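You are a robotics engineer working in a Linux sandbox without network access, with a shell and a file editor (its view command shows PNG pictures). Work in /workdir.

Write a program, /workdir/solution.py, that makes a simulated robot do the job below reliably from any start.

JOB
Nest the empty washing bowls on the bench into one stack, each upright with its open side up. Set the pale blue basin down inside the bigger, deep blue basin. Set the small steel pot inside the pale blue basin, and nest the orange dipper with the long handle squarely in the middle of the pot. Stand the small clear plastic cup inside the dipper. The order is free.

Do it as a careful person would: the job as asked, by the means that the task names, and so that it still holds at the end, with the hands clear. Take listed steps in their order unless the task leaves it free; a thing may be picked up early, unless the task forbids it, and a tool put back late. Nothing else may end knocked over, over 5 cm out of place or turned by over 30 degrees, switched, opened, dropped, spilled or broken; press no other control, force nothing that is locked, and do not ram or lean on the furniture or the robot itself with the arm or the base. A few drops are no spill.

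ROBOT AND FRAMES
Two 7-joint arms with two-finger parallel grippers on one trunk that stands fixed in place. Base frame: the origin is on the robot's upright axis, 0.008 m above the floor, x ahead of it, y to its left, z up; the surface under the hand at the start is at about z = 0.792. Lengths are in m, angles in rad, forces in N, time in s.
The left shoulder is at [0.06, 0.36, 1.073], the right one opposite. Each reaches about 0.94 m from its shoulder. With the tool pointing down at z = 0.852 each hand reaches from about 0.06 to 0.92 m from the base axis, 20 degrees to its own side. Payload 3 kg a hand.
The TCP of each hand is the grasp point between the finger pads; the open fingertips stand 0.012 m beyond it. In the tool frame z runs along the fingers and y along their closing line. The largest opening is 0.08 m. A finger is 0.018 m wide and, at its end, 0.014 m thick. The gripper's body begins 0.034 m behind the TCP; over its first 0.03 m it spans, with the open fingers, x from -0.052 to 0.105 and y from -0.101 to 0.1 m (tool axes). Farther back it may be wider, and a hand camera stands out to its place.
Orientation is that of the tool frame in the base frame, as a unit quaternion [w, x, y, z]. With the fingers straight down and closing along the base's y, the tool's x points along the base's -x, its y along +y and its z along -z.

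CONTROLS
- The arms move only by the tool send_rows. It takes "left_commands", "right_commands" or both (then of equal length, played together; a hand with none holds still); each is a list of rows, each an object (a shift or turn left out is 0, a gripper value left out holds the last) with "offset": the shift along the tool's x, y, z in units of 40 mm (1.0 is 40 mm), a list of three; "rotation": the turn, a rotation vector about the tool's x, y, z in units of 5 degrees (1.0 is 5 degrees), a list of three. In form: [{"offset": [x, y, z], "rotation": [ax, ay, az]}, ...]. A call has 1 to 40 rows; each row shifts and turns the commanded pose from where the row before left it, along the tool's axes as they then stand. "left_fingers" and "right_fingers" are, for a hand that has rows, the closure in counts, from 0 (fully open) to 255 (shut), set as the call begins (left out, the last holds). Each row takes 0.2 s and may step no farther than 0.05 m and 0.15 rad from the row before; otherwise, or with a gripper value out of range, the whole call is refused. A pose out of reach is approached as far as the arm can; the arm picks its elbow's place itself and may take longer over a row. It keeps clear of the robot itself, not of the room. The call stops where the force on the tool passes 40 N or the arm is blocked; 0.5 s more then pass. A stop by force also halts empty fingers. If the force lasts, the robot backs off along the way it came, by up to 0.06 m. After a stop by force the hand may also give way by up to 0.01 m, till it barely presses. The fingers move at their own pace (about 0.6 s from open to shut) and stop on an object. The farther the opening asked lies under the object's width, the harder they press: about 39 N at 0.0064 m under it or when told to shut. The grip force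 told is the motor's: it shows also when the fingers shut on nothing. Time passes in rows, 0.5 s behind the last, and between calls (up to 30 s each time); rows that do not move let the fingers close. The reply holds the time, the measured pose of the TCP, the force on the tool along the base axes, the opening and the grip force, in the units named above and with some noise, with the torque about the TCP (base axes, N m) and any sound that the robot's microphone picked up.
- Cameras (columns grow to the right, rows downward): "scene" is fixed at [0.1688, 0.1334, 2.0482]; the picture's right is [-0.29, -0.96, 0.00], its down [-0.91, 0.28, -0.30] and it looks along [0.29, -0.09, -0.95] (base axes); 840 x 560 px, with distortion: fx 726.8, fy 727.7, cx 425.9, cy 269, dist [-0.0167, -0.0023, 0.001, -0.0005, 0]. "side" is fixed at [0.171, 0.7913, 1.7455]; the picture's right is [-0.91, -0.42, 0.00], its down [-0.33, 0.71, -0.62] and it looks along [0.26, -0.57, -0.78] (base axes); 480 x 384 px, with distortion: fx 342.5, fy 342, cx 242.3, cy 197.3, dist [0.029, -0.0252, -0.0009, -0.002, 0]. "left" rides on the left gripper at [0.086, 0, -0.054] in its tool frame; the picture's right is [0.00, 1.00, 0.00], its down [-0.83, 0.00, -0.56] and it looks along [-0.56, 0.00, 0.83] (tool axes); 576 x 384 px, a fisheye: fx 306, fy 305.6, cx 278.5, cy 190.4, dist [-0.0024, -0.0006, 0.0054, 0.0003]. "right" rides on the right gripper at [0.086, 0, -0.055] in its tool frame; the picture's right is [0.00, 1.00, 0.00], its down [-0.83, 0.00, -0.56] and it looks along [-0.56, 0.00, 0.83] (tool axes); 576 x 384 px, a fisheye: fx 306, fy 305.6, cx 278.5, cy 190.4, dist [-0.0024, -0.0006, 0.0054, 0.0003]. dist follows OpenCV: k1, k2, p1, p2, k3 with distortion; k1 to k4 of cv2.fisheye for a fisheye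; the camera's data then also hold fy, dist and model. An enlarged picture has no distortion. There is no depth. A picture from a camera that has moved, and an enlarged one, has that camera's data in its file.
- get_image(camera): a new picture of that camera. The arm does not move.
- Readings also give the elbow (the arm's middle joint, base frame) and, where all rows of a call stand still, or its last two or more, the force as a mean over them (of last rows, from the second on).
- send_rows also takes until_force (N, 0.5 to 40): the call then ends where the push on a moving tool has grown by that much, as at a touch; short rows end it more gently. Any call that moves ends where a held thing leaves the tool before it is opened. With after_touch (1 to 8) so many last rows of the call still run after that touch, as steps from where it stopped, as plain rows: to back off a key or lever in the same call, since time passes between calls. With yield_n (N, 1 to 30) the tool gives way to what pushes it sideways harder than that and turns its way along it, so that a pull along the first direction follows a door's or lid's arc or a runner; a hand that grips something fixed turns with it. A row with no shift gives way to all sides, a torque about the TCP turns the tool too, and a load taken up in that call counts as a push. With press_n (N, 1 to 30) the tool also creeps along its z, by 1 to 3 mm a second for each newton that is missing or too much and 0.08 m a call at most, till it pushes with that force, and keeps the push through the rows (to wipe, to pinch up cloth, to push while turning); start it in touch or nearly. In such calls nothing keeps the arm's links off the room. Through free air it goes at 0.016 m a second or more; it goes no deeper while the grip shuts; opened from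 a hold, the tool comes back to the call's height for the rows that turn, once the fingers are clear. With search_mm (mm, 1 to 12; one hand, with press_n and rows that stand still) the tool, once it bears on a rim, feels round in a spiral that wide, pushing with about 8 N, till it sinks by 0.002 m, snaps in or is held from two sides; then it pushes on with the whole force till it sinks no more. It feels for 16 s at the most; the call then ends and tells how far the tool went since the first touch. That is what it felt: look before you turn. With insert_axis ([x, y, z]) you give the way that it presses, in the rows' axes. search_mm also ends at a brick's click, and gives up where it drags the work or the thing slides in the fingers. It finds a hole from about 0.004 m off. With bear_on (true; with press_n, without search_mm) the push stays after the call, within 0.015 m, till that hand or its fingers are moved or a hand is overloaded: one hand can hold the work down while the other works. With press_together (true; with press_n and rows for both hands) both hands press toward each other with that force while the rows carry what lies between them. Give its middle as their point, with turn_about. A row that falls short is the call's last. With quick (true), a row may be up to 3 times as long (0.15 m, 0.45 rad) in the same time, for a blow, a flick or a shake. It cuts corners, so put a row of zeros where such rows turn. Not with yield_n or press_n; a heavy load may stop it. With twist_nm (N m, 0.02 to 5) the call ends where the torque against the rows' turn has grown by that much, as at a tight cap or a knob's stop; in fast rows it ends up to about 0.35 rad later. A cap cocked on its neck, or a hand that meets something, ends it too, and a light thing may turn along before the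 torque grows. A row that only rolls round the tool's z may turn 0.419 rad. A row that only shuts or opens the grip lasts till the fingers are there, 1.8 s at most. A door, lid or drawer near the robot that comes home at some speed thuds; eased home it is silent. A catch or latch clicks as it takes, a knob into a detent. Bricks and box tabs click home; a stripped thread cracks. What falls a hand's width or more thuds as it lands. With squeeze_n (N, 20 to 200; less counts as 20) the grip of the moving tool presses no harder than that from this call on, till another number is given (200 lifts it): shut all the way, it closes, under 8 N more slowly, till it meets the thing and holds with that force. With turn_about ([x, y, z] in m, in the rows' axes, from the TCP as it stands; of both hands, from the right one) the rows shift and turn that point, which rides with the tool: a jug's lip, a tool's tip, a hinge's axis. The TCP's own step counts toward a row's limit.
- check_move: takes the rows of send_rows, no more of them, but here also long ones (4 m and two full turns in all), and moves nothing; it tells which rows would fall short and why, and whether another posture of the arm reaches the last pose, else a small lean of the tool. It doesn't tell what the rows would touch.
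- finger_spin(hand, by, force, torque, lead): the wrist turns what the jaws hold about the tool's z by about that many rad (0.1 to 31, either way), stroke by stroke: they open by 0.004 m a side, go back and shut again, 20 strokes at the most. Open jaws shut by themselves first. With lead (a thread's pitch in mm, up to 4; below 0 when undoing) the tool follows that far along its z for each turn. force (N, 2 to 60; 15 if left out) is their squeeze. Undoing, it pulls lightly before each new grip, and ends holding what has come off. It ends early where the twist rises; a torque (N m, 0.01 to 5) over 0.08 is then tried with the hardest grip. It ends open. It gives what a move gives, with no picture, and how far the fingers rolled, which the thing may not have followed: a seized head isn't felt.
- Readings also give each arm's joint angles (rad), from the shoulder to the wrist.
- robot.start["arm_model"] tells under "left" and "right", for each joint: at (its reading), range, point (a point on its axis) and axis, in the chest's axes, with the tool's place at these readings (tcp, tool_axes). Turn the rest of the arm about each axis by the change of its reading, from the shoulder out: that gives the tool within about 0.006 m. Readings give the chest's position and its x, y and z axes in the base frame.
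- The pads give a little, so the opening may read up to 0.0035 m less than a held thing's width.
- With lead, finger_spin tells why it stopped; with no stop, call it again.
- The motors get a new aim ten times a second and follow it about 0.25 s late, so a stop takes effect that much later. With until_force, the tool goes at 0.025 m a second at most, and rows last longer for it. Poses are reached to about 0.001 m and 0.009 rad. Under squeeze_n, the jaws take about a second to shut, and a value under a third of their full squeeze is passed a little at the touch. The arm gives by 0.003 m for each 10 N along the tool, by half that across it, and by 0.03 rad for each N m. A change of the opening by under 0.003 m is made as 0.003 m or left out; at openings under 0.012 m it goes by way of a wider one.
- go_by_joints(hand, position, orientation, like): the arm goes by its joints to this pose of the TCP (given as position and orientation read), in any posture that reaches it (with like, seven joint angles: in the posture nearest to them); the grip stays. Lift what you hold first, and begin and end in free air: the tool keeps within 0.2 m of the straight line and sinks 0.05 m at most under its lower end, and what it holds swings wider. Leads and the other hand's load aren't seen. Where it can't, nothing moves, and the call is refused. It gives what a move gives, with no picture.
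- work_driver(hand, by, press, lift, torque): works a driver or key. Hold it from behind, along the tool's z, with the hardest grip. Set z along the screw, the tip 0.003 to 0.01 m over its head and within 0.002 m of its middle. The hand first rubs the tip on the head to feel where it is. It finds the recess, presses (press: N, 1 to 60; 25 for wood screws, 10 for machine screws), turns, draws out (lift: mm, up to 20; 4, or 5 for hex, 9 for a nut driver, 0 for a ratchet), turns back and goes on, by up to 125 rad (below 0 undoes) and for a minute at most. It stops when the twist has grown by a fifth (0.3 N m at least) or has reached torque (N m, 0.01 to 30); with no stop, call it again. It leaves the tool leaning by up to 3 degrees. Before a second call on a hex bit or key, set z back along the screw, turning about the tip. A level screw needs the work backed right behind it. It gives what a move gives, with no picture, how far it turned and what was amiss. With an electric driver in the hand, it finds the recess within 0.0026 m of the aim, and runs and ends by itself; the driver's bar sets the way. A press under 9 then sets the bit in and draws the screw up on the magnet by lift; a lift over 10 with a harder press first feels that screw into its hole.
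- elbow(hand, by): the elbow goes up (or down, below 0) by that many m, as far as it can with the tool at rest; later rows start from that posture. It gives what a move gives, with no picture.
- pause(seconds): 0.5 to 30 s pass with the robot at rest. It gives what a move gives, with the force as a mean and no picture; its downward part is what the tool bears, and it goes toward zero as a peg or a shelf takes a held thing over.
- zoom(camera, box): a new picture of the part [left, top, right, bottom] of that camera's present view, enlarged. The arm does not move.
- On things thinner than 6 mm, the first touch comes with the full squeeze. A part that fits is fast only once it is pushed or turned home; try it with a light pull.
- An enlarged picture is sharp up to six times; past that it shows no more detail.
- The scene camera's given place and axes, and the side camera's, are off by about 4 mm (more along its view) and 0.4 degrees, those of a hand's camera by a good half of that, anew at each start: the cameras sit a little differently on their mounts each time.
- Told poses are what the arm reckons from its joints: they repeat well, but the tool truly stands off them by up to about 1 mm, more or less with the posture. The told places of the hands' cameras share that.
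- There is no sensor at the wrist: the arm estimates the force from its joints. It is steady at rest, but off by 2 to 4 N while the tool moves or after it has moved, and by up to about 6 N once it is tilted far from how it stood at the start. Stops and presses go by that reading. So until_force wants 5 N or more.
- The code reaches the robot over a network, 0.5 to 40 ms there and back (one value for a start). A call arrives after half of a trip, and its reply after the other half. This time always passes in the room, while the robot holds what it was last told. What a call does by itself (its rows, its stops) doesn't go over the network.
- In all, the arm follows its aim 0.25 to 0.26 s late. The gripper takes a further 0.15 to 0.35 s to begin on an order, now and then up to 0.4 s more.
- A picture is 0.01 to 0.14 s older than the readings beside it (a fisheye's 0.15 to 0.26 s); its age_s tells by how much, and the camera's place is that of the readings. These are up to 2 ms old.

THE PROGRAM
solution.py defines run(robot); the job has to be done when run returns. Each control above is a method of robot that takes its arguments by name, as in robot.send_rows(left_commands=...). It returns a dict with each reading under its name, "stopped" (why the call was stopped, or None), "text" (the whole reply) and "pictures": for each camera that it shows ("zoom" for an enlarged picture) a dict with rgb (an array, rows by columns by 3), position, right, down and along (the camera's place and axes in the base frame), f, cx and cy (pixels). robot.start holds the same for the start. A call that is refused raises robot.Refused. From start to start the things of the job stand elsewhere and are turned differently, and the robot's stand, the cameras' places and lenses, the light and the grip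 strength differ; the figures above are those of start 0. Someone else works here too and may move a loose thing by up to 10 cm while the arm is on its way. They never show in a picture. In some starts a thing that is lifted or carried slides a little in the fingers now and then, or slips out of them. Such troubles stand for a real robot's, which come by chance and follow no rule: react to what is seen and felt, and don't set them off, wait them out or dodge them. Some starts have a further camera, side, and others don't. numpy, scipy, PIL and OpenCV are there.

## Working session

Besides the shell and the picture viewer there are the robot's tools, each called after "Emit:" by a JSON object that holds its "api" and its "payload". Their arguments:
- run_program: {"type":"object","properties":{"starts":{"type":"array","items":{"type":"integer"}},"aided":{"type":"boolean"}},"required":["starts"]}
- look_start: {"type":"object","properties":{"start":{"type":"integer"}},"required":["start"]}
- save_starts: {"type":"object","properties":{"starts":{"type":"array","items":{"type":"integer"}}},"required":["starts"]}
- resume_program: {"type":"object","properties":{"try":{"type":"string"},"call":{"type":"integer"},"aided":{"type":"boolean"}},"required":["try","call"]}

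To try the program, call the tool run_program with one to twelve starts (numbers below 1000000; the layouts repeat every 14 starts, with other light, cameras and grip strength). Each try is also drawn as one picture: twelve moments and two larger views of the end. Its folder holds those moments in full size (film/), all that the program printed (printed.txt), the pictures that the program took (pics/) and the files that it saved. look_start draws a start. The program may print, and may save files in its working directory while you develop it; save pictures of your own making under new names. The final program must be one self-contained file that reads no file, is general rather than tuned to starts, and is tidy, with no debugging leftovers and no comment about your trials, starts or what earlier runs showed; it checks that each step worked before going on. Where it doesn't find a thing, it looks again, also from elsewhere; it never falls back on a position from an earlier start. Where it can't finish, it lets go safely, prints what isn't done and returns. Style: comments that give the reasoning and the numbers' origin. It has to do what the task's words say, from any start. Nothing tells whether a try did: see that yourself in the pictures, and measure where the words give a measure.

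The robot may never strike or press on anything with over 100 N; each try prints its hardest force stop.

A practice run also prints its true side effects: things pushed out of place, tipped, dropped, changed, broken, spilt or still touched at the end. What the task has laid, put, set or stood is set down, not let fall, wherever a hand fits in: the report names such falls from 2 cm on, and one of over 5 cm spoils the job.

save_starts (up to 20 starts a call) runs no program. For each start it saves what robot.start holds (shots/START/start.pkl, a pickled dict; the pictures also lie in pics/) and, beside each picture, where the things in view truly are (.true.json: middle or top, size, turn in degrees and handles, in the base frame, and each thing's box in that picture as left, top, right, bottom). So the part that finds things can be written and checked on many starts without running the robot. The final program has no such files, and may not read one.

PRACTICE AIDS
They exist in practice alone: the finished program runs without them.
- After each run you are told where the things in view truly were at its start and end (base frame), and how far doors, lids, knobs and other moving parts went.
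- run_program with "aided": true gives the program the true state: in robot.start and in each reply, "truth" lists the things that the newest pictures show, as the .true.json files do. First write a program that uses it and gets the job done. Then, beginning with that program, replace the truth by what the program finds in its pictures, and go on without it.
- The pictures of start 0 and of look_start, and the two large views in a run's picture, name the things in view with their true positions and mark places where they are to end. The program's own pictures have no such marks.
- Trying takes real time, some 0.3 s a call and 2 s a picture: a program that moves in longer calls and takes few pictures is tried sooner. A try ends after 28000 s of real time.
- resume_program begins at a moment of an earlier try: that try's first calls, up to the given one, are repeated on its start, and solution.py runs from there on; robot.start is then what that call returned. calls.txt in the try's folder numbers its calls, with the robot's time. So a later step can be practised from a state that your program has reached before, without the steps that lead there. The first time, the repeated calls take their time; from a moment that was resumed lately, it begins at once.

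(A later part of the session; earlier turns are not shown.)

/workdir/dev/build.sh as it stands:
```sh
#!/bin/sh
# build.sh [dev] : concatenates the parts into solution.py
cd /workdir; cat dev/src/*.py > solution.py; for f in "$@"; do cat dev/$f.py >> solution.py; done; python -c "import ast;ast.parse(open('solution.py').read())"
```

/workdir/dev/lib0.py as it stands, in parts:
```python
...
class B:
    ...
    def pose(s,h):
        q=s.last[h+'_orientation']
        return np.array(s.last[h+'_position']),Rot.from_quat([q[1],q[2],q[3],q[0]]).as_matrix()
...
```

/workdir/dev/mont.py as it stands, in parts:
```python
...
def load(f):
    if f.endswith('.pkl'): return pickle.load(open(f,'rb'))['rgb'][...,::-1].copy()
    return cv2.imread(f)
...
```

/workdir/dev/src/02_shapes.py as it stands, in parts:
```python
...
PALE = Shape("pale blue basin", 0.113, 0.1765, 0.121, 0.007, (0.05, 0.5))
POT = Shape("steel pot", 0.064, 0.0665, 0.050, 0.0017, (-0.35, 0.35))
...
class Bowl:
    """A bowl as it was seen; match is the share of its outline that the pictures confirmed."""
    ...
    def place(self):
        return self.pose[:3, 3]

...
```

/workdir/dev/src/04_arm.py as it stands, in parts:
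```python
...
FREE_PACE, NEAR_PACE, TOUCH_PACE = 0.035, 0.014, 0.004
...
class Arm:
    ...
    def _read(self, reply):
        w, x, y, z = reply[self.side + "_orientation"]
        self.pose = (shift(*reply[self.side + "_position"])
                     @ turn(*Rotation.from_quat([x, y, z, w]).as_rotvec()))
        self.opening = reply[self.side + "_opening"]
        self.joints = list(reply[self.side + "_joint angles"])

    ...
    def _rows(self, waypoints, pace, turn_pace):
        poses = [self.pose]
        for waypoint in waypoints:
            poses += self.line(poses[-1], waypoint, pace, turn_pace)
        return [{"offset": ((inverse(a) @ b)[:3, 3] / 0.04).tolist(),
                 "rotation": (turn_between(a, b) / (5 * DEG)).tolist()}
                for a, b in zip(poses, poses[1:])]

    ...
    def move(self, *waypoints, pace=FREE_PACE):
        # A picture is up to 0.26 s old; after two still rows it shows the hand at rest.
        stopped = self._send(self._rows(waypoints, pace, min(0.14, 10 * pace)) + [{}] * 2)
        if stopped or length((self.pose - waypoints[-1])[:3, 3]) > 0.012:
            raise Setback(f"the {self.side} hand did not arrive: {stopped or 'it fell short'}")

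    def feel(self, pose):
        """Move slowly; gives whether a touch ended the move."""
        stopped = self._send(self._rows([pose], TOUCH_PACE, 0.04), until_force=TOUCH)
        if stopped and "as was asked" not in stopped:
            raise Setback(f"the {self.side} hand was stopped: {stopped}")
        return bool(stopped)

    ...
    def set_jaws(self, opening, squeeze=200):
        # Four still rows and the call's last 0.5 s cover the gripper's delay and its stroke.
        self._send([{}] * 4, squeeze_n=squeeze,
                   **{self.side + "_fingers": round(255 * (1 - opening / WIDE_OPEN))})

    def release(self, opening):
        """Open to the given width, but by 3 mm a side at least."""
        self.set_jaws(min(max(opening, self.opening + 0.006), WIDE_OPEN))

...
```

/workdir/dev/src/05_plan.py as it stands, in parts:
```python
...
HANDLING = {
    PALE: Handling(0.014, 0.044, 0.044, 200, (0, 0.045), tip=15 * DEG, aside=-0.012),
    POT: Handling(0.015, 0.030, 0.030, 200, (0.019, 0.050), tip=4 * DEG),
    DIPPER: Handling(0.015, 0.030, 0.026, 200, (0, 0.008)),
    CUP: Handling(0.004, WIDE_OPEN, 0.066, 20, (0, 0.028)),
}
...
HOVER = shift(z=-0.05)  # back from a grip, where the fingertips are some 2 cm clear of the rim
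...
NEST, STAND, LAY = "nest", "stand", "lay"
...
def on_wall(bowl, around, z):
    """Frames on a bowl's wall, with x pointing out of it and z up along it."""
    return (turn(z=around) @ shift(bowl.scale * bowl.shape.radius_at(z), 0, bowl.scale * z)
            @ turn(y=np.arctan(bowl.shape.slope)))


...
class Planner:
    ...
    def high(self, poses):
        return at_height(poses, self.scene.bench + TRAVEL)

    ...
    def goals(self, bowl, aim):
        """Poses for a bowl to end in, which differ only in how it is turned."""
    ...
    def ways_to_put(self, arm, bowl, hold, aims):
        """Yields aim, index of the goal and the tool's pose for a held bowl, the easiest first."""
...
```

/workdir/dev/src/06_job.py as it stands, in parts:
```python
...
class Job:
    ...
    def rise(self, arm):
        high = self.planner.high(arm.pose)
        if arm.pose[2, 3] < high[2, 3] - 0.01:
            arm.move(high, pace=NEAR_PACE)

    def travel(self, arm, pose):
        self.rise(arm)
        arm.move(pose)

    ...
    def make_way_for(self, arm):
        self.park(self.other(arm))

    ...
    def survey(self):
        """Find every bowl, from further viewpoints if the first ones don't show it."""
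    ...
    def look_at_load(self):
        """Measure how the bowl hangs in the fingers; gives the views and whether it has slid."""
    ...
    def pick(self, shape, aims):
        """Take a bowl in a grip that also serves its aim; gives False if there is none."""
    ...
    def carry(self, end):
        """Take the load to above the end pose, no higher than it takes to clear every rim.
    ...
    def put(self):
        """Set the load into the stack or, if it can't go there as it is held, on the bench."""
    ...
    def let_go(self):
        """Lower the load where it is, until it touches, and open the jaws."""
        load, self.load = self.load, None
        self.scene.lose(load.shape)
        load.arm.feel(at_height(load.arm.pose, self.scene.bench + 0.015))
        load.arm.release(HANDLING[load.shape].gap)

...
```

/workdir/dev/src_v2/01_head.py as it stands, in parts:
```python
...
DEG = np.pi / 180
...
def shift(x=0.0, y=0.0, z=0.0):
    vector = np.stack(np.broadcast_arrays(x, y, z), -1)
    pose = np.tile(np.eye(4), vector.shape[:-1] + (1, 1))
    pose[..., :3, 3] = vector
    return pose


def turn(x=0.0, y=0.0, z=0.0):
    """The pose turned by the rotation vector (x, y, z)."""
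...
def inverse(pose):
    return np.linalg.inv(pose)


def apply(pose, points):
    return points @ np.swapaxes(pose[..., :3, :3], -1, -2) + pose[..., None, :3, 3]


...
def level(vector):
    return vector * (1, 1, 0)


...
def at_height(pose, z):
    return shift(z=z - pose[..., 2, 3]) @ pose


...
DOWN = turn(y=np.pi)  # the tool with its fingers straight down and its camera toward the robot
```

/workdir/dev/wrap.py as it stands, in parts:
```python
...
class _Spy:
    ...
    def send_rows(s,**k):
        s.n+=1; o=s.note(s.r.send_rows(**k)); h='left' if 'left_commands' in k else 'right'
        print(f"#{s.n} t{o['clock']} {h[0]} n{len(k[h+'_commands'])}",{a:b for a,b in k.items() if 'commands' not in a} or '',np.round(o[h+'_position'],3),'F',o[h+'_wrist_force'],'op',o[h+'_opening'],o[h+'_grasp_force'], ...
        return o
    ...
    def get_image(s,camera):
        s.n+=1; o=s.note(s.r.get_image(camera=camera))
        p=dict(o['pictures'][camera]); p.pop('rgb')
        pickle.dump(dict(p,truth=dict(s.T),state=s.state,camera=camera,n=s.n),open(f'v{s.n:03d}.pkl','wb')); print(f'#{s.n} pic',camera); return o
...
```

Emit:
{"api": "run_program", "payload": {"starts": [33,43,44,47,49], "aided": true}}

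```text
start 33: the program ran to its end; ended at 116 s after 65 calls; force stops 0; side effects: none; picture: runs/025_start33/film.png
truly, at the start (base frame, m): pale blue basin middle [0.593, -0.322, 0.874], turned -96.0 degrees; big blue basin middle [0.615, 0.148, 0.897], turned -96.0 degrees; steel pot middle [0.391, -0.149, 0.834], turned -96.0 degrees; orange water dipper middle [0.359, -0.43, 0.854], turned -96.0 degrees; clear dosing cup middle [0.558, 0.479, 0.843], turned -52.0 degrees; green spout cap middle [0.799, -0.476, 1.039], turned -106.0 degrees
truly, at the end (base frame, m): pale blue basin middle [0.597, -0.317, 0.874], turned -94.0 degrees; big blue basin middle [0.615, 0.148, 0.897], turned -96.0 degrees; steel pot middle [0.391, -0.149, 0.834], turned -96.0 degrees; orange water dipper middle [0.359, -0.43, 0.854], turned -96.0 degrees; clear dosing cup middle [0.558, 0.479, 0.843], turned -52.0 degrees; green spout cap middle [0.799, -0.476, 1.039], turned -106.0 degrees; sponge middle [0.513, -0.766, 0.824]
0 54.3 [  6.9 124.  112.3] 1 0.0034 28.9 
kept

start 43: the program ran to its end; ended at 117 s after 65 calls; force stops 0; side effects: none; picture: runs/025_start43/film.png
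truly, at the start (base frame, m): pale blue basin middle [0.65, -0.328, 0.868], turned -95.0 degrees; big blue basin middle [0.737, 0.189, 0.891], turned -4.0 degrees; steel pot middle [0.445, -0.158, 0.828], turned -95.0 degrees; orange water dipper middle [0.419, -0.44, 0.848], turned -95.0 degrees; clear dosing cup middle [0.64, 0.562, 0.837], turned 118.0 degrees
truly, at the end (base frame, m): pale blue basin middle [0.657, -0.313, 0.868], turned -88.0 degrees; big blue basin middle [0.737, 0.189, 0.891], turned -4.0 degrees; steel pot middle [0.445, -0.158, 0.828], turned -95.0 degrees; orange water dipper middle [0.419, -0.44, 0.848], turned -95.0 degrees; clear dosing cup middle [0.64, 0.562, 0.837], turned 118.0 degrees; green spout cap middle [0.859, -0.478, 1.033], turned -105.0 degrees; sponge middle [0.579, -0.773, 0.818]
truly, parts that move: green bench drawer slides from 0 (shut) to 330 (open) mm: 0 at the start, 0 to 0 on the way, 0 at the end; yellow bench drawer slides from 0 (shut) to 330 (open) mm: 0 at the start, 0 to 0 on the way, 0 at the end
0 54.0 [ 17.4 124.6 109.8] 1 0.0035 35.9 
4 59.4 [ 15.2 126.7 107.8] 3 0.0029 36.1 
kept

start 44: the program ran to its end; ended at 116 s after 65 calls; force stops 0; side effects: none; picture: runs/025_start44/film.png
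truly, at the start (base frame, m): pale blue basin middle [0.646, -0.243, 0.862], turned -85.0 degrees; big blue basin middle [0.573, 0.222, 0.885], turned -85.0 degrees; steel pot middle [0.413, -0.114, 0.822], turned -85.0 degrees; orange water dipper middle [0.44, -0.397, 0.842], turned -85.0 degrees; clear dosing cup middle [0.471, 0.654, 0.831], turned 90.0 degrees
truly, at the end (base frame, m): pale blue basin middle [0.646, -0.231, 0.862], turned -79.0 degrees; big blue basin middle [0.573, 0.222, 0.885], turned -85.0 degrees; steel pot middle [0.413, -0.114, 0.822], turned -85.0 degrees; orange water dipper middle [0.44, -0.397, 0.842], turned -85.0 degrees; clear dosing cup middle [0.471, 0.654, 0.831], turned 90.0 degrees; green spout cap middle [0.88, -0.352, 1.027], turned -95.0 degrees
0 55.0 [ 13.4 126.3 107.2] 2 0.0031 39.7 
kept

start 47: the program ran to its end; ended at 116 s after 65 calls; force stops 0; side effects: none; picture: runs/025_start47/film.png
truly, at the start (base frame, m): pale blue basin middle [0.593, -0.322, 0.874], turned -96.0 degrees; big blue basin middle [0.615, 0.148, 0.897], turned -96.0 degrees; steel pot middle [0.391, -0.149, 0.834], turned -96.0 degrees; orange water dipper middle [0.359, -0.43, 0.854], turned -96.0 degrees; clear dosing cup middle [0.558, 0.479, 0.843], turned -52.0 degrees
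truly, at the end (base frame, m): pale blue basin middle [0.592, -0.317, 0.874], turned -94.0 degrees; big blue basin middle [0.615, 0.148, 0.897], turned -96.0 degrees; steel pot middle [0.391, -0.149, 0.834], turned -96.0 degrees; orange water dipper middle [0.359, -0.43, 0.854], turned -96.0 degrees; clear dosing cup middle [0.558, 0.479, 0.843], turned -52.0 degrees; sponge middle [0.513, -0.766, 0.824]; green spout cap middle [0.799, -0.476, 1.039], turned -106.0 degrees; green bench drawer middle [0.488, -0.144, 0.677], slid to 0.0 (shut 0.0, open 0.33)
truly, parts that move: green bench drawer slides from 0 (shut) to 330 (open) mm: 0 at the start, 0 to 0 on the way, 0 at the end
0 54.1 [  4.8 125.8 110.3] 1 0.0031 34.9 
kept

start 49: the program ran to its end; ended at 118 s after 65 calls; force stops 0; side effects: none; picture: runs/025_start49/film.png
truly, at the start (base frame, m): pale blue basin middle [0.64, -0.316, 0.868], turned -87.0 degrees; big blue basin middle [0.588, 0.152, 0.891], turned -87.0 degrees; steel pot middle [0.413, -0.177, 0.828], turned -87.0 degrees; orange water dipper middle [0.426, -0.46, 0.848], turned -87.0 degrees; clear dosing cup middle [0.532, 0.498, 0.837], turned 132.0 degrees; green spout cap middle [0.868, -0.436, 1.033], turned -97.0 degrees
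truly, at the end (base frame, m): pale blue basin middle [0.64, -0.315, 0.868], turned -86.0 degrees; big blue basin middle [0.588, 0.152, 0.891], turned -87.0 degrees; steel pot middle [0.413, -0.177, 0.828], turned -87.0 degrees; orange water dipper middle [0.426, -0.46, 0.848], turned -87.0 degrees; clear dosing cup middle [0.532, 0.498, 0.837], turned 132.0 degrees; green spout cap middle [0.868, -0.436, 1.033], turned -97.0 degrees
0 55.0 [  1.5 125.7 109. ] 1 0.0031 43.9 
kept
```

```bash
cd /workdir && grep -l "pale blue basin is not in the fingers\|pale blue basin has slid" runs/*/log.txt; grep -h "passed its limit" runs/*/log.txt runs/*/printed.txt | cut -c1-150 | head; cat > dev/tcarry.py <<'E'

def run(robot):
    np.set_printoptions(suppress=True,precision=1)
    job=Job(robot); job.survey(); job.pick(PALE,(NEST,)); L=job.load; a=L.arm; job.look_at_load(); b=job.scene.bowls[PALE]
    aim,goal,end=next(job.planner.ways_to_put(a,b,L.hold,(NEST,))); P=a.pose
    job.carry(job.planner.goals(b,aim)[goal]@L.hold); Q=a.pose; P=at_height(P,Q[2,3]); last=None
    for i in range(31):
        rows=a._rows([Q if i%2 else P],.035,.14)+[{}]*2
        o=robot.send_rows(**{a.side+'_commands':rows}); a._read(o)
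        t=[t for t in o['truth'] if t['name'].startswith('pale')][0]
        rel=1000*apply(inverse(a.pose),np.array([t['centre']]))[0]
        if last is None or np.abs(rel-last).max()>3 or o['stopped']:
            print(i,o['clock'],rel,t['tilt'],o[a.side+'_opening'],o[a.side+'_grasp_force'],(o['stopped'] or '')[:90]); last=rel
        if o['stopped']: return
    print('kept'); job.let_go(); job.rise(a)
E
dev/build.sh tcarry
```

```text
runs/022_start33/log.txt
 l [0.476 0.621 0.938] err [ 3.   4.8 63.5] 6.9 F [-0.8, 4.1, 3.4] T [-0.17, -0.18, 0.09] op 0.0799 0.1 stopped in row 2 (left hand): the force on the
 l [0.559 0.479 0.946] err [ 1.  -0.1 20.3] 0.3 F [-0.8, 1.0, 1.9] T [-0.09, -0.03, -0.09] op 0.0796 0.0 stopped in row 12 (left hand): the force on t
 l [0.563 0.483 0.935] err [ 5.3  4.1 58.6] 5.7 F [0.6, 0.1, 0.4] T [-0.08, 0.06, 0.0] op 0.0796 0.2 stopped in row 4 (left hand): the force on the to
 r [ 0.431 -0.34   0.864] err [ 0.3 -2.8 17.1] 0.3 F [0.3, -0.3, 0.1] T [-0.13, 0.0, -0.11] op 0.0351 0.0 stopped in row 4 (right hand): the force on 
 r [ 0.359 -0.129  0.857] err [ 2.9  2.1 13.2] 4.3 F [0.7, -1.0, 0.2] T [0.06, 0.07, 0.1] op 0.0354 0.0 stopped in row 4 (right hand): the force on th
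 r [ 0.326 -0.092  0.846] err [ 2.3  2.2 12.8] 1.1 F [-0.6, -0.3, 0.6] T [0.29, -0.09, 0.05] op 0.0044 33.6 stopped in row 3 (right hand): the force o
 r [ 0.346 -0.061  0.859] err [-1.5 -1.1 30.1] 0.2 F [-1.3, -0.9, 3.9] T [0.08, -0.17, 0.0] op 0.0354 0.1 stopped in row 7 (right hand): the force on 
 r [ 0.348 -0.06   0.86 ] err [ 0.5 -0.3  1.5] 0.5 F [0.2, -0.3, 0.5] T [0.28, 0.05, -0.08] op 0.0004 0.0 stopped in row 2 (right hand): the force on 
 r [ 0.348 -0.059  0.861] err [ 1.2  0.2 31.6] 0.6 F [-1.0, 0.4, 0.9] T [0.11, -0.13, -0.14] op 0.0 0.6 stopped in row 3 (right hand): the force on th
#25 t55.5 l n18  [0.457 0.104 1.118] F [-2.5, -0.8, 2.7] op 0.0 21.1 STOP stopped in row 18 (left hand): the force on the tool passed its limit at 114
```

Emit:
{"api": "run_program", "payload": {"starts": [33,47,49,5,19], "aided": true}}

```text
start 33: the program ran to its end; ended at 59 s after 25 calls; force stops 0; side effects: dish soap tipped; dish soap was pushed out of place; pale basin was dropped, not set down; pale blue basin was let fall 19 cm into its place; picture: runs/026_start33/film.png
truly, at the start (base frame, m): pale blue basin middle [0.593, -0.322, 0.874], turned -96.0 degrees; big blue basin middle [0.615, 0.148, 0.897], turned -96.0 degrees; steel pot middle [0.391, -0.149, 0.834], turned -96.0 degrees; orange water dipper middle [0.359, -0.43, 0.854], turned -96.0 degrees; clear dosing cup middle [0.558, 0.479, 0.843], turned -52.0 degrees; green spout cap middle [0.799, -0.476, 1.039], turned -106.0 degrees
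truly, at the end (base frame, m): pale blue basin middle [0.748, -0.226, 0.874], turned -76.0 degrees; big blue basin middle [0.615, 0.15, 0.897], turned -96.0 degrees; steel pot middle [0.391, -0.149, 0.834], turned -96.0 degrees; orange water dipper middle [0.359, -0.43, 0.854], turned -96.0 degrees; clear dosing cup middle [0.558, 0.479, 0.843], turned -52.0 degrees; sponge middle [0.513, -0.766, 0.824]
0 59.2 [135.1 157.9 341.3] 0 0.0 21.5 stopped in row 12 (left hand): the held thing left the tool; the commanded pose is now the

start 47: the program ran to its end; ended at 170 s after 59 calls; force stops 0; side effects: none; picture: runs/026_start47/film.png
truly, at the start (base frame, m): pale blue basin middle [0.593, -0.322, 0.874], turned -96.0 degrees; big blue basin middle [0.615, 0.148, 0.897], turned -96.0 degrees; steel pot middle [0.391, -0.149, 0.834], turned -96.0 degrees; orange water dipper middle [0.359, -0.43, 0.854], turned -96.0 degrees; clear dosing cup middle [0.558, 0.479, 0.843], turned -52.0 degrees
truly, at the end (base frame, m): pale blue basin middle [0.595, -0.317, 0.874], turned -94.0 degrees; big blue basin middle [0.615, 0.148, 0.897], turned -96.0 degrees; steel pot middle [0.391, -0.149, 0.834], turned -96.0 degrees; orange water dipper middle [0.359, -0.43, 0.854], turned -96.0 degrees; clear dosing cup middle [0.558, 0.479, 0.843], turned -52.0 degrees; sponge middle [0.513, -0.766, 0.824]; green spout cap middle [0.799, -0.476, 1.039], turned -106.0 degrees; green bench drawer middle [0.488, -0.144, 0.677], slid to 0.0 (shut 0.0, open 0.33)
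truly, parts that move: green bench drawer slides from 0 (shut) to 330 (open) mm: 0 at the start, 0 to 0 on the way, 0 at the end
0 58.9 [  5.9 126.6 109.2] 1 0.0031 34.9 
kept

start 49: the program ran to its end; ended at 160 s after 59 calls; force stops 0; side effects: none; picture: runs/026_start49/film.png
truly, at the start (base frame, m): pale blue basin middle [0.64, -0.316, 0.868], turned -87.0 degrees; big blue basin middle [0.588, 0.152, 0.891], turned -87.0 degrees; steel pot middle [0.413, -0.177, 0.828], turned -87.0 degrees; orange water dipper middle [0.426, -0.46, 0.848], turned -87.0 degrees; clear dosing cup middle [0.532, 0.498, 0.837], turned 132.0 degrees; green spout cap middle [0.868, -0.436, 1.033], turned -97.0 degrees
truly, at the end (base frame, m): pale blue basin middle [0.64, -0.313, 0.868], turned -87.0 degrees; big blue basin middle [0.588, 0.152, 0.891], turned -87.0 degrees; steel pot middle [0.413, -0.177, 0.828], turned -87.0 degrees; orange water dipper middle [0.426, -0.46, 0.848], turned -87.0 degrees; clear dosing cup middle [0.532, 0.498, 0.837], turned 132.0 degrees; green spout cap middle [0.868, -0.436, 1.033], turned -97.0 degrees
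0 58.9 [  1.1 115.5 122.9] 5 0.0045 43.9 
kept

start 5: the program ran to its end; ended at 172 s after 59 calls; force stops 0; side effects: none; picture: runs/026_start5/film.png
truly, at the start (base frame, m): pale blue basin middle [0.593, -0.322, 0.874], turned -96.0 degrees; big blue basin middle [0.615, 0.148, 0.897], turned -96.0 degrees; steel pot middle [0.391, -0.149, 0.834], turned -96.0 degrees; orange water dipper middle [0.359, -0.43, 0.854], turned -96.0 degrees; clear dosing cup middle [0.558, 0.479, 0.843], turned -52.0 degrees
truly, at the end (base frame, m): pale blue basin middle [0.593, -0.315, 0.874], turned -94.0 degrees; big blue basin middle [0.615, 0.148, 0.897], turned -96.0 degrees; steel pot middle [0.391, -0.149, 0.834], turned -96.0 degrees; orange water dipper middle [0.359, -0.43, 0.854], turned -96.0 degrees; clear dosing cup middle [0.558, 0.479, 0.843], turned -52.0 degrees; sponge middle [0.513, -0.766, 0.824]; green spout cap middle [0.799, -0.476, 1.039], turned -106.0 degrees
0 60.0 [  6.6 125.6 108.5] 1 0.0031 31.1 
kept

start 19: the program ran to its end; ended at 171 s after 59 calls; force stops 0; side effects: none; picture: runs/026_start19/film.png
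truly, at the start (base frame, m): pale blue basin middle [0.593, -0.323, 0.874], turned -96.0 degrees; big blue basin middle [0.615, 0.148, 0.897], turned -96.0 degrees; steel pot middle [0.391, -0.149, 0.834], turned -96.0 degrees; orange water dipper middle [0.359, -0.431, 0.854], turned -96.0 degrees; clear dosing cup middle [0.558, 0.479, 0.843], turned -52.0 degrees; green spout cap middle [0.799, -0.477, 1.039], turned -106.0 degrees
truly, at the end (base frame, m): pale blue basin middle [0.597, -0.315, 0.874], turned -94.0 degrees; big blue basin middle [0.615, 0.148, 0.897], turned -96.0 degrees; steel pot middle [0.391, -0.149, 0.834], turned -96.0 degrees; orange water dipper middle [0.359, -0.431, 0.854], turned -96.0 degrees; clear dosing cup middle [0.558, 0.479, 0.843], turned -52.0 degrees; sponge middle [0.512, -0.767, 0.824]; green spout cap middle [0.799, -0.477, 1.039], turned -106.0 degrees
0 59.5 [  6.6 115.8 121.9] 5 0.0043 36.8 
kept
```

```bash
cd /workdir && grep -h "'left_fingers': 255" runs/0*/log.txt | grep "200" | sed 's/.* op //' | awk '$1>0.002&&$1<0.006{print int($2)}' | sort -n | uniq -c | awk '{printf "%s:%s ",$2,$1}'; cat > dev/tcarry.py <<'E'

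VARIANTS=[(.024,6,.035),(.024,0,.035),(.019,6,.035),(.014,0,.035),(.014,6,.02),(.014,6,.035)]
def run(robot):
    np.set_printoptions(suppress=True,precision=0)
    job=Job(robot); job.survey(); a=job.arms[0]; job.make_way_for(a); home=job.scene.bowls[PALE].place
    def truth(): return [t for t in robot.get_image(camera='right')['truth'] if t['name'].startswith('pale')][0]
    for depth,phase,pace in VARIANTS:
        t=truth(); c=np.array(t['centre']); b=Bowl(PALE,shift(c[0],c[1],t['foot_top_z'][0]+.002),.994)
        az=t['yaw']+phase+15*round((165-t['yaw']-phase)/15)
        G=b.pose@on_wall(b,az*DEG,PALE.height-depth)@turn(z=90*DEG)@DOWN
        a.set_jaws(.044); job.travel(a,job.planner.high(G@HOVER)); a.move(G@HOVER,pace=NEAR_PACE); hit=a.feel(G); a.set_jaws(0)
        G=shift(*level(home-c))@G; P=shift(z=.2)@G; Q=shift(.02,.38)@P; Q[:3,:3]=(turn(z=.55)@P)[:3,:3]
        out=f'{depth} {phase} {pace} hit {hit} op {a.opening}:'; last=None
        try:
            a.move(shift(z=.03)@a.pose,pace=NEAR_PACE); a.move(P)
            for i in range(20):
                a.move(P if i%2 else Q,pace=pace)
                if i%2==0: continue
                t=truth(); rel=1000*apply(inverse(a.pose),np.array([t['centre']]))[0]
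                if last is None or np.abs(rel-last).max()>3: out+=f" [{i} {rel} t{t['tilt']} {a.opening}]"; last=rel
        except Setback as e:
            print(out,'LOST',i,str(e)[30:120]); return
        print(out,'kept'); a.move(shift(z=.04)@G,pace=NEAR_PACE); a.feel(shift(z=-.005)@G); a.release(.044); a.move(a.pose@HOVER,pace=NEAR_PACE)
E
dev/build.sh tcarry
```

```text
28:4 29:3 30:3 31:2 32:3 33:25 34:23 35:17 36:15 37:9 38:17 39:24 40:18 41:2 42:1 43:15 44:15 
```

Emit:
{"api": "run_program", "payload": {"starts": [33], "aided": true}}

```text
start 33: the program ran to its end; ended at 244 s after 112 calls; force stops 1, the hardest at 40 N; side effects: pale basin is still touched; picture: runs/027_start33/film.png
truly, at the start (base frame, m): pale blue basin middle [0.593, -0.322, 0.874], turned -96.0 degrees; big blue basin middle [0.615, 0.148, 0.897], turned -96.0 degrees; steel pot middle [0.391, -0.149, 0.834], turned -96.0 degrees; orange water dipper middle [0.359, -0.43, 0.854], turned -96.0 degrees; clear dosing cup middle [0.558, 0.479, 0.843], turned -52.0 degrees; green spout cap middle [0.799, -0.476, 1.039], turned -106.0 degrees
truly, at the end (base frame, m): pale blue basin middle [0.611, 0.067, 1.05], turned -70.0 degrees; big blue basin middle [0.616, 0.148, 0.897], turned -96.0 degrees; steel pot middle [0.391, -0.149, 0.834], turned -96.0 degrees; orange water dipper middle [0.359, -0.43, 0.854], turned -96.0 degrees; clear dosing cup middle [0.558, 0.479, 0.843], turned -52.0 degrees; sponge middle [0.513, -0.766, 0.824]
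0.024 6 0.035 hit False op 0.0032: [1 [  7. 125.  98.] t0 0.0031] kept
0.024 0 0.035 hit False op 0.0032: [1 [ -8. 126.  99.] t1 0.0031] kept
0.019 6 0.035 hit False op 0.0041: [1 [  7. 118. 121.] t4 0.0042] LOST 4 stopped in row 10 (left hand): the held thing left the tool; the commanded pose is now the
```

```bash
cd /workdir && cp dev/tcarry.py dev/tcarry_pale.py; cat > dev/tcarry.py <<'E'

def run(robot):
    np.set_printoptions(suppress=True,precision=0)
    HANDLING[PALE]=replace(HANDLING[PALE],depth=.014)
    job=Job(robot); job.survey(); job.pick(PALE,(NEST,)); job.put(); c=job.scene.first_seen[PALE].place
    def rel(a):
        t=[t for t in robot.send_rows(**{a.side+'_commands':[{}]})['truth'] if t['name'].startswith('steel')][0]
        return 1000*apply(inverse(a.pose),np.array([t['centre']]))[0]
    for g in range(12):
        i=-2; out=''
        try:
            job.pick(POT,(STAND,)); a=job.load.arm; i=-1
            P=shift(*level(c-job.scene.bowls[POT].place))@a.pose; last=rel(a)
            for i in range(20):
                a.move(shift(y=.12 if i%2 else -.12)@P); r=rel(a)
                if np.abs(r-last).max()>2: out+=f' slide@{i} {r-last}'; last=r
            a.move(P); job.look_at_load(); b=job.scene.bowls[POT]; job.let_go(); job.scene.bowls[POT]=replace(b,pose=shift(b.place[0],b.place[1],job.scene.bench)); print('kept'+out,end=' | ')
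        except Setback as e:
            print('LOST',i,out,str(e)[40:95],end=' | ')
            if job.load:
                try: job.look_at_load(); job.let_go()
                except Setback: pass
            job.survey()
E
dev/build.sh tcarry
```

```text
(no output)
```

Emit:
{"api": "run_program", "payload": {"starts": [33,49,38], "aided": true}}

```text
start 33: the program crashed; ended at 51 s after 21 calls; force stops 0; side effects: dish soap tipped; dish soap was pushed out of place; picture: runs/028_start33/film.png
truly, at the start (base frame, m): pale blue basin middle [0.593, -0.322, 0.874], turned -96.0 degrees; big blue basin middle [0.615, 0.148, 0.897], turned -96.0 degrees; steel pot middle [0.391, -0.149, 0.834], turned -96.0 degrees; orange water dipper middle [0.359, -0.43, 0.854], turned -96.0 degrees; clear dosing cup middle [0.558, 0.479, 0.843], turned -52.0 degrees; green spout cap middle [0.799, -0.476, 1.039], turned -106.0 degrees
truly, at the end (base frame, m): pale blue basin middle [0.666, -0.332, 0.875], turned -116.0 degrees; big blue basin middle [0.615, 0.148, 0.897], turned -96.0 degrees; steel pot middle [0.391, -0.149, 0.834], turned -96.0 degrees; orange water dipper middle [0.359, -0.43, 0.854], turned -96.0 degrees; clear dosing cup middle [0.558, 0.479, 0.843], turned -52.0 degrees; sponge middle [0.513, -0.766, 0.824]
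Traceback (most recent call last):
  File "solution.py", line 1363, in run
    job=Job(robot); job.survey(); job.pick(PALE,(NEST,)); job.put(); c=job.scene.first_seen[PALE].place
                                  ~~~~~~~~^^^^^^^^^^^^^^
  File "solution.py", line 1183, in pick
    arm.move(shift(*self.way_out(self.scene.bowls[shape])) @ arm.pose, pace=NEAR_PACE)
    ~~~~~~~~^^^^^^^^^^^^^^^^^^^^^^^^^^^^^^^^^^^^^^^^^^^^^^^^^^^^^^^^^^^^^^^^^^^^^^^^^^
  File "solution.py", line 740, in move
    raise Setback(f"the {self.side} hand did not arrive: {stopped or 'it fell short'}")
<run_path>.Setback: the left hand did not arrive: stopped in row 5 (left hand): the held thing left the tool; the commanded pose is now the measured one

start 49: the program ran to its end; ended at 1153 s after 602 calls; force stops 0; side effects: none; picture: runs/028_start49/film.png
truly, at the start (base frame, m): pale blue basin middle [0.64, -0.316, 0.868], turned -87.0 degrees; big blue basin middle [0.588, 0.152, 0.891], turned -87.0 degrees; steel pot middle [0.413, -0.177, 0.828], turned -87.0 degrees; orange water dipper middle [0.426, -0.46, 0.848], turned -87.0 degrees; clear dosing cup middle [0.532, 0.498, 0.837], turned 132.0 degrees; green spout cap middle [0.868, -0.436, 1.033], turned -97.0 degrees
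truly, at the end (base frame, m): pale blue basin middle [0.59, 0.166, 0.872], turned -40.0 degrees; big blue basin middle [0.59, 0.163, 0.891], turned -88.0 degrees; steel pot middle [0.632, -0.366, 0.828], turned -79.0 degrees; orange water dipper middle [0.426, -0.46, 0.848], turned -87.0 degrees; clear dosing cup middle [0.532, 0.498, 0.837], turned 132.0 degrees; spray bottle trigger middle [0.966, -0.246, 1.027], turned to -0.0 degrees (shut 0.0, open 20.0); green spout cap middle [0.868, -0.436, 1.033], turned -97.0 degrees; washing-up liquid middle [0.868, -0.436, 0.914], turned -97.0 degrees; spray bottle middle [0.981, -0.28, 0.937], turned -67.0 degrees; crumpled tissue middle [0.563, 0.73, 0.808], its own corners [[0.573, 0.677, 0.826], [0.557, 0.654, 0.802], [0.565, 0.803, 0.802], [0.572, 0.801, 0.828]], 29% lying open
truly, parts that move: yellow bench drawer slides from 0 (shut) to 330 (open) mm: 0 at the start, 0 to 0 on the way, 0 at the end; spray bottle trigger turns from 0 (shut) to 20 (open) degrees: -0 at the start, -0 to -0 on the way, -0 at the end
kept | LOST 19  n row 4 (right hand): the held thing left the tool; the | LOST 12  n row 8 (right hand): the held thing left the tool; the | LOST 6  n row 6 (right hand): the held thing left the tool; the | LOST 8  slide@2 [-2.  1.  1.] n row 8 (right hand): the held thing left the tool; the | LOST 4  n row 7 (right hand): the held thing left the tool; the | LOST 0  n row 5 (right hand): the held thing left the tool; the | LOST 2  n row 8 (right hand): the held thing left the tool; the | kept | LOST 3  n row 5 (right hand): the held thing left the tool; the | kept | LOST 1  n row 5 (right hand): the held thing left the tool; the |

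start 38: the program ran to its end; ended at 1184 s after 598 calls; force stops 1, the hardest at 40 N; side effects: none; picture: runs/028_start38/film.png
truly, at the start (base frame, m): pale blue basin middle [0.603, -0.115, 0.864], turned -86.0 degrees; big blue basin middle [0.542, 0.352, 0.887], turned -86.0 degrees; steel pot middle [0.374, 0.02, 0.824], turned -86.0 degrees; orange water dipper middle [0.393, -0.263, 0.844], turned -86.0 degrees; clear dosing cup middle [0.325, 0.711, 0.833], turned 15.0 degrees; conditioner bottle middle [0.853, 0.281, 1.552], turned -88.0 degrees; green spout cap middle [0.834, -0.23, 1.029], turned -96.0 degrees; cream cleaner middle [0.844, 0.408, 1.567], turned -83.0 degrees; toilet roll middle [0.896, 0.143, 1.506], turned -98.0 degrees; cream cleaner middle [0.837, 0.507, 1.567], turned -91.0 degrees; conditioner bottle flip lid middle [0.852, 0.281, 1.652], turned to -0.0 degrees (shut 0.0, open 150.0); spray bottle trigger middle [0.929, -0.039, 1.023], turned to -0.0 degrees (shut 0.0, open 20.0)
truly, at the end (base frame, m): pale blue basin middle [0.54, 0.354, 0.868], turned -10.0 degrees; big blue basin middle [0.542, 0.352, 0.887], turned -86.0 degrees; steel pot middle [0.603, -0.225, 0.824], turned -73.0 degrees; orange water dipper middle [0.393, -0.263, 0.844], turned -86.0 degrees; clear dosing cup middle [0.325, 0.711, 0.833], turned 15.0 degrees; green spout cap middle [0.834, -0.23, 1.029], turned -96.0 degrees; washing-up liquid middle [0.834, -0.23, 0.91], turned -96.0 degrees; spray bottle trigger middle [0.929, -0.039, 1.023], turned to -0.0 degrees (shut 0.0, open 20.0); crumpled tissue middle [0.518, 0.749, 0.804], its own corners [[0.529, 0.697, 0.822], [0.514, 0.674, 0.798], [0.518, 0.823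, 0.798], [0.525, 0.82, 0.824]], 29% lying open; spray bottle middle [0.943, -0.072, 0.933], turned -66.0 degrees
truly, parts that move: conditioner bottle flip lid turns from 0 (shut) to 150 (open) degrees: -0 at the start, -0 to -0 on the way, -0 at the end; spray bottle trigger turns from 0 (shut) to 20 (open) degrees: -0 at the start, -0 to -0 on the way, -0 at the end
LOST 5  slide@2 [-8.  1. 32.] n row 7 (right hand): the force on the tool passed its  | LOST 0  n row 8 (right hand): the held thing left the tool; the | LOST 4  n row 9 (right hand): the held thing left the tool; the | LOST 18  n row 8 (right hand): the held thing left the tool; the | LOST 3  n row 7 (right hand): the held thing left the tool; the | LOST 18  slide@11 [ 2. -0.  0.] n row 9 (right hand): the held thing left the tool; the | LOST 3  n row 5 (right hand): the held thing left the tool; the | LOST 1  n row 8 (right hand): the held thing left the tool; the | kept | LOST 3   row 7 (left hand): the held thing left the tool; the c | LOST 12   row 9 (left hand): the held thing left the tool; the c | LOST 10  n row 9 (right hand): the held thing left the tool; the |
```

```bash
cd /workdir && grep -h "left the tool" runs/02[12]_*/log.txt runs/014*/log.txt runs/020*/log.txt | sed 's/stopped in//; s/(.*J/J/; s/(.*//' | cut -c1-130; sed -i 's/for g in range(12)/for g in range(6)/; s/str(e)\[40:95\]/str(e)[40:50],str(e)[63:85]/' dev/tcarry.py; dev/build.sh tcarry
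```

```text
#82 t156.5 l n25  [ 0.404 -0.042  1.022] F [1.8, -0.4, -0.6] op 0.0 26.1 STOP  row 10 
Looking again: the left hand did not arrive:  row 10 
#84 t204.1 l n22  [ 0.336 -0.231  0.972] F [-1.2, -1.9, 2.1] op 0.0 22.4 STOP  row 4 J [0.9 0.4 0.3]
Looking again: the left hand did not arrive:  row 4 
#51 t101.4 l n5  [ 0.355 -0.209  0.869] F [0.1, 0.8, -1.2] op 0.0 32.1 STOP  row 5 J [ 1.2  0.5 -0.1]
Looking again: the left hand did not arrive:  row 5 
#81 t174.3 l n5  [ 0.355 -0.207  0.869] F [1.8, -0.4, -0.1] op 0.0 34.5 STOP  row 5 J [0.9 0.5 0.3]
Looking again: the left hand did not arrive:  row 5 
#109 t244.8 l n5  [ 0.363 -0.218  0.869] F [-0.4, -0.5, -0.1] op 0.0 34.0 STOP  row 5 J [0.9 0.6 0.3]
Looking again: the left hand did not arrive:  row 5 
#168 t368.6 r n23  [ 0.474 -0.369  0.935] F [-2.0, -2.1, -0.1] op 0.0 32.1 STOP  row 4 J [ 0.2 -0.1 -0.3]
Looking again: the right hand did not arrive:  row 4 
#74 t144.2 l n27  [ 0.422 -0.103  1.038] F [0.2, 0.1, 0.4] op 0.0 26.4 STOP  row 12 
Looking again: the left hand did not arrive:  row 12 
#104 t209.2 l n5  [ 0.415 -0.354  0.904] F [-0.6, 0.6, -0.5] op 0.0 24.2 STOP  row 5 
Looking again: the left hand did not arrive:  row 5 
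```

Emit:
{"api": "run_program", "payload": {"starts": [45,47,42,35], "aided": true}}

```text
start 45: the program ran to its end; ended at 611 s after 378 calls; force stops 0; side effects: none; picture: runs/029_start45/film.png
truly, at the start (base frame, m): pale blue basin middle [0.65, -0.141, 0.856], turned -86.0 degrees; big blue basin middle [0.526, 0.369, 0.879], turned -1.0 degrees; steel pot middle [0.419, -0.008, 0.817], turned -86.0 degrees; orange water dipper middle [0.441, -0.291, 0.837], turned -86.0 degrees; clear dosing cup middle [0.304, 0.786, 0.826], turned 54.0 degrees
truly, at the end (base frame, m): pale blue basin middle [0.523, 0.372, 0.86], turned -102.0 degrees; big blue basin middle [0.526, 0.369, 0.879], turned -1.0 degrees; steel pot middle [0.645, -0.14, 0.817], turned -79.0 degrees; orange water dipper middle [0.441, -0.291, 0.837], turned -86.0 degrees; clear dosing cup middle [0.304, 0.786, 0.826], turned 54.0 degrees; washing-up liquid middle [0.881, -0.253, 0.903], turned -96.0 degrees; green spout cap middle [0.881, -0.253, 1.022], turned -96.0 degrees; spray bottle middle [0.989, -0.094, 0.925], turned -66.0 degrees; spray bottle trigger middle [0.974, -0.061, 1.016], turned to -0.0 degrees (shut 0.0, open 20.0); crumpled tissue middle [0.552, 0.774, 0.797], its own corners [[0.564, 0.721, 0.815], [0.548, 0.698, 0.791], [0.551, 0.848, 0.791], [0.558, 0.845, 0.817]], 29% lying open
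truly, parts that move: spray bottle trigger turns from 0 (shut) to 20 (open) degrees: -0 at the start, -0 to -0 on the way, -0 at the end; green bench drawer slides from 0 (shut) to 330 (open) mm: 0 at the start, 0 to 0 on the way, 0 at the end
kept | kept | kept | kept | kept | kept |

start 47: the program ran to its end; ended at 614 s after 377 calls; force stops 0; side effects: none; picture: runs/029_start47/film.png
truly, at the start (base frame, m): pale blue basin middle [0.593, -0.322, 0.874], turned -96.0 degrees; big blue basin middle [0.615, 0.148, 0.897], turned -96.0 degrees; steel pot middle [0.391, -0.149, 0.834], turned -96.0 degrees; orange water dipper middle [0.359, -0.43, 0.854], turned -96.0 degrees; clear dosing cup middle [0.558, 0.479, 0.843], turned -52.0 degrees
truly, at the end (base frame, m): pale blue basin middle [0.631, 0.151, 0.878], turned -67.0 degrees; big blue basin middle [0.636, 0.154, 0.897], turned -96.0 degrees; steel pot middle [0.592, -0.328, 0.834], turned -83.0 degrees; orange water dipper middle [0.359, -0.43, 0.854], turned -96.0 degrees; clear dosing cup middle [0.558, 0.479, 0.843], turned -52.0 degrees; washing-up liquid middle [0.799, -0.476, 0.92], turned -106.0 degrees; green spout cap middle [0.799, -0.476, 1.039], turned -106.0 degrees; spray bottle middle [0.935, -0.34, 0.943], turned -76.0 degrees; green bench drawer middle [0.488, -0.144, 0.677], slid to 0.0 (shut 0.0, open 0.33); spray bottle trigger middle [0.926, -0.305, 1.033], turned to -0.0 degrees (shut 0.0, open 20.0); scrubbing brush middle [0.743, -0.774, 0.858], turned -98.0 degrees; sponge middle [0.513, -0.766, 0.824]
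truly, parts that move: green bench drawer slides from 0 (shut) to 330 (open) mm: 0 at the start, 0 to 0 on the way, 0 at the end; blue bench drawer slides from 0 (shut) to 330 (open) mm: 0 at the start, 0 to 0 on the way, 0 at the end; spray bottle trigger turns from 0 (shut) to 20 (open) degrees: -0 at the start, -0 to -0 on the way, -0 at the end
kept | kept | kept | kept | kept | kept |

start 42: the program ran to its end; ended at 580 s after 288 calls; force stops 0; side effects: none; picture: runs/029_start42/film.png
truly, at the start (base frame, m): pale blue basin middle [0.619, -0.201, 0.857], turned -88.0 degrees; big blue basin middle [0.57, 0.268, 0.881], turned -88.0 degrees; steel pot middle [0.393, -0.059, 0.818], turned -88.0 degrees; orange water dipper middle [0.404, -0.343, 0.838], turned -88.0 degrees; clear dosing cup middle [0.375, 0.568, 0.827], turned 25.0 degrees; green spout cap middle [0.846, -0.322, 1.023], turned -98.0 degrees
truly, at the end (base frame, m): pale blue basin middle [0.576, 0.261, 0.861], turned -44.0 degrees; big blue basin middle [0.57, 0.268, 0.881], turned -88.0 degrees; steel pot middle [0.614, -0.327, 0.818], turned -77.0 degrees; orange water dipper middle [0.404, -0.343, 0.838], turned -88.0 degrees; clear dosing cup middle [0.375, 0.568, 0.827], turned 25.0 degrees; green spout cap middle [0.846, -0.322, 1.023], turned -98.0 degrees; washing-up liquid middle [0.846, -0.322, 0.904], turned -98.0 degrees; spray bottle trigger middle [0.946, -0.134, 1.017], turned to -0.0 degrees (shut 0.0, open 20.0); spray bottle middle [0.96, -0.168, 0.927], turned -68.0 degrees; crumpled tissue middle [0.555, 0.723, 0.798], its own corners [[0.564, 0.67, 0.816], [0.548, 0.648, 0.792], [0.556, 0.797, 0.792], [0.563, 0.794,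 0.818]], 29% lying open
truly, parts that move: green bench drawer slides from 0 (shut) to 330 (open) mm: 0 at the start, 0 to 0 on the way, 0 at the end; spray bottle trigger turns from 0 (shut) to 20 (open) degrees: -0 at the start, -0 to -0 on the way, -0 at the end
LOST -2  n row 5 (r he held thing left the | LOST 6  n row 9 (r he held thing left the | LOST 1  n row 6 (r he held thing left the | LOST 4  n row 9 (r he held thing left the | LOST 19  slide@0 [-2. -4. -1.] slide@1 [ 186. -153.   -7.] slide@2 [-185.  152.    8.] slide@3 [ 184. -153.   -8.] slide@4 [-183.  153.    7.] slide@5 [ 183. -153.   -6.] slide@6 [-184.  153.    8.] slide@7 [ 185. -153.   -8.] slide@8 [-185.  154.    8.] slide@9 [ 185. -154.   -7.] slide@10 [-186.  154.    6.] slide@11 [ 186. -154.   -6.] slide@12 [-186.  154.    7.] slide@13 [ 185. -153.   -8.] slide@14 [-185.  154.    8.] slide@15 [ 185. -154.   -8.] slide@16 [-185.  154.    9.] slide@17 [ 185. -155.   -8.] slide@18 [-186.  154.    8.] slide@19 [ 186. -154.   -8.]   | LOST 0  n row 5 (r he held thing left the |

start 35: the program ran to its end; ended at 629 s after 341 calls; force stops 0; side effects: none; picture: runs/029_start35/film.png
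truly, at the start (base frame, m): pale blue basin middle [0.64, -0.316, 0.868], turned -87.0 degrees; big blue basin middle [0.588, 0.152, 0.891], turned -87.0 degrees; steel pot middle [0.413, -0.177, 0.828], turned -87.0 degrees; orange water dipper middle [0.426, -0.46, 0.848], turned -87.0 degrees; clear dosing cup middle [0.532, 0.498, 0.837], turned 132.0 degrees
truly, at the end (base frame, m): pale blue basin middle [0.592, 0.157, 0.872], turned -41.0 degrees; big blue basin middle [0.588, 0.155, 0.891], turned -88.0 degrees; steel pot middle [0.705, -0.351, 0.828], turned -79.0 degrees; orange water dipper middle [0.426, -0.46, 0.848], turned -87.0 degrees; clear dosing cup middle [0.532, 0.498, 0.837], turned 132.0 degrees; green spout cap middle [0.868, -0.436, 1.033], turned -97.0 degrees; spray bottle trigger middle [0.966, -0.246, 1.027], turned to -0.0 degrees (shut 0.0, open 20.0); washing-up liquid middle [0.868, -0.436, 0.914], turned -97.0 degrees; spray bottle middle [0.981, -0.28, 0.937], turned -67.0 degrees; crumpled tissue middle [0.563, 0.73, 0.808], its own corners [[0.573, 0.677, 0.826], [0.557, 0.654, 0.802], [0.565, 0.803, 0.802], [0.572, 0.801, 0.828]], 29% lying open
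truly, parts that move: green bench drawer slides from 0 (shut) to 330 (open) mm: 0 at the start, 0 to 0 on the way, 0 at the end; yellow bench drawer slides from 0 (shut) to 330 (open) mm: 0 at the start, 0 to 0 on the way, 0 at the end; spray bottle trigger turns from 0 (shut) to 20 (open) degrees: -0 at the start, -0 to -0 on the way, -0 at the end
LOST 3  n row 8 (r he held thing left the | LOST 6  n row 5 (r he held thing left the | kept slide@17 [-2. -1.  0.] | LOST 2  n row 9 (r he held thing left the | kept | LOST 19  slide@0 [-88.  89.   4.] slide@1 [ 167. -171.   -8.] slide@2 [-168.  172.    9.] slide@3 [ 168. -171.   -9.] slide@4 [-169.  170.    8.] slide@5 [ 170. -170.   -9.] slide@6 [-170.  170.    9.] slide@7 [ 170. -170.   -8.] slide@8 [-169.  170.    8.] slide@9 [ 168. -171.   -9.] slide@10 [-169.  171.    9.] slide@11 [ 169. -171.   -8.] slide@12 [-169.  171.    7.] slide@13 [ 169. -171.   -8.] slide@14 [-169.  171.    8.] slide@15 [ 168. -172.   -8.] slide@16 [-167.  172.    9.] slide@17 [ 168. -171.  -10.] slide@18 [-169.  170.    9.] slide@19 [ 169. -171.   -9.]   |
```

```bash
cd /workdir && cp dev/tcarry.py dev/tcarry_pot.py; cp dev/tcarry_pale.py dev/tcarry.py; sed -i 's/^VARIANTS=.*/VARIANTS=[(.024,6,.035),(.024,3,.035),(.022,11,.035),(.020,0,.035),(.014,0,.035),(.014,6,.035)]/; s/max()>3/max()>1.9/' dev/tcarry.py; dev/build.sh tcarry
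```

```text
(no output)
```

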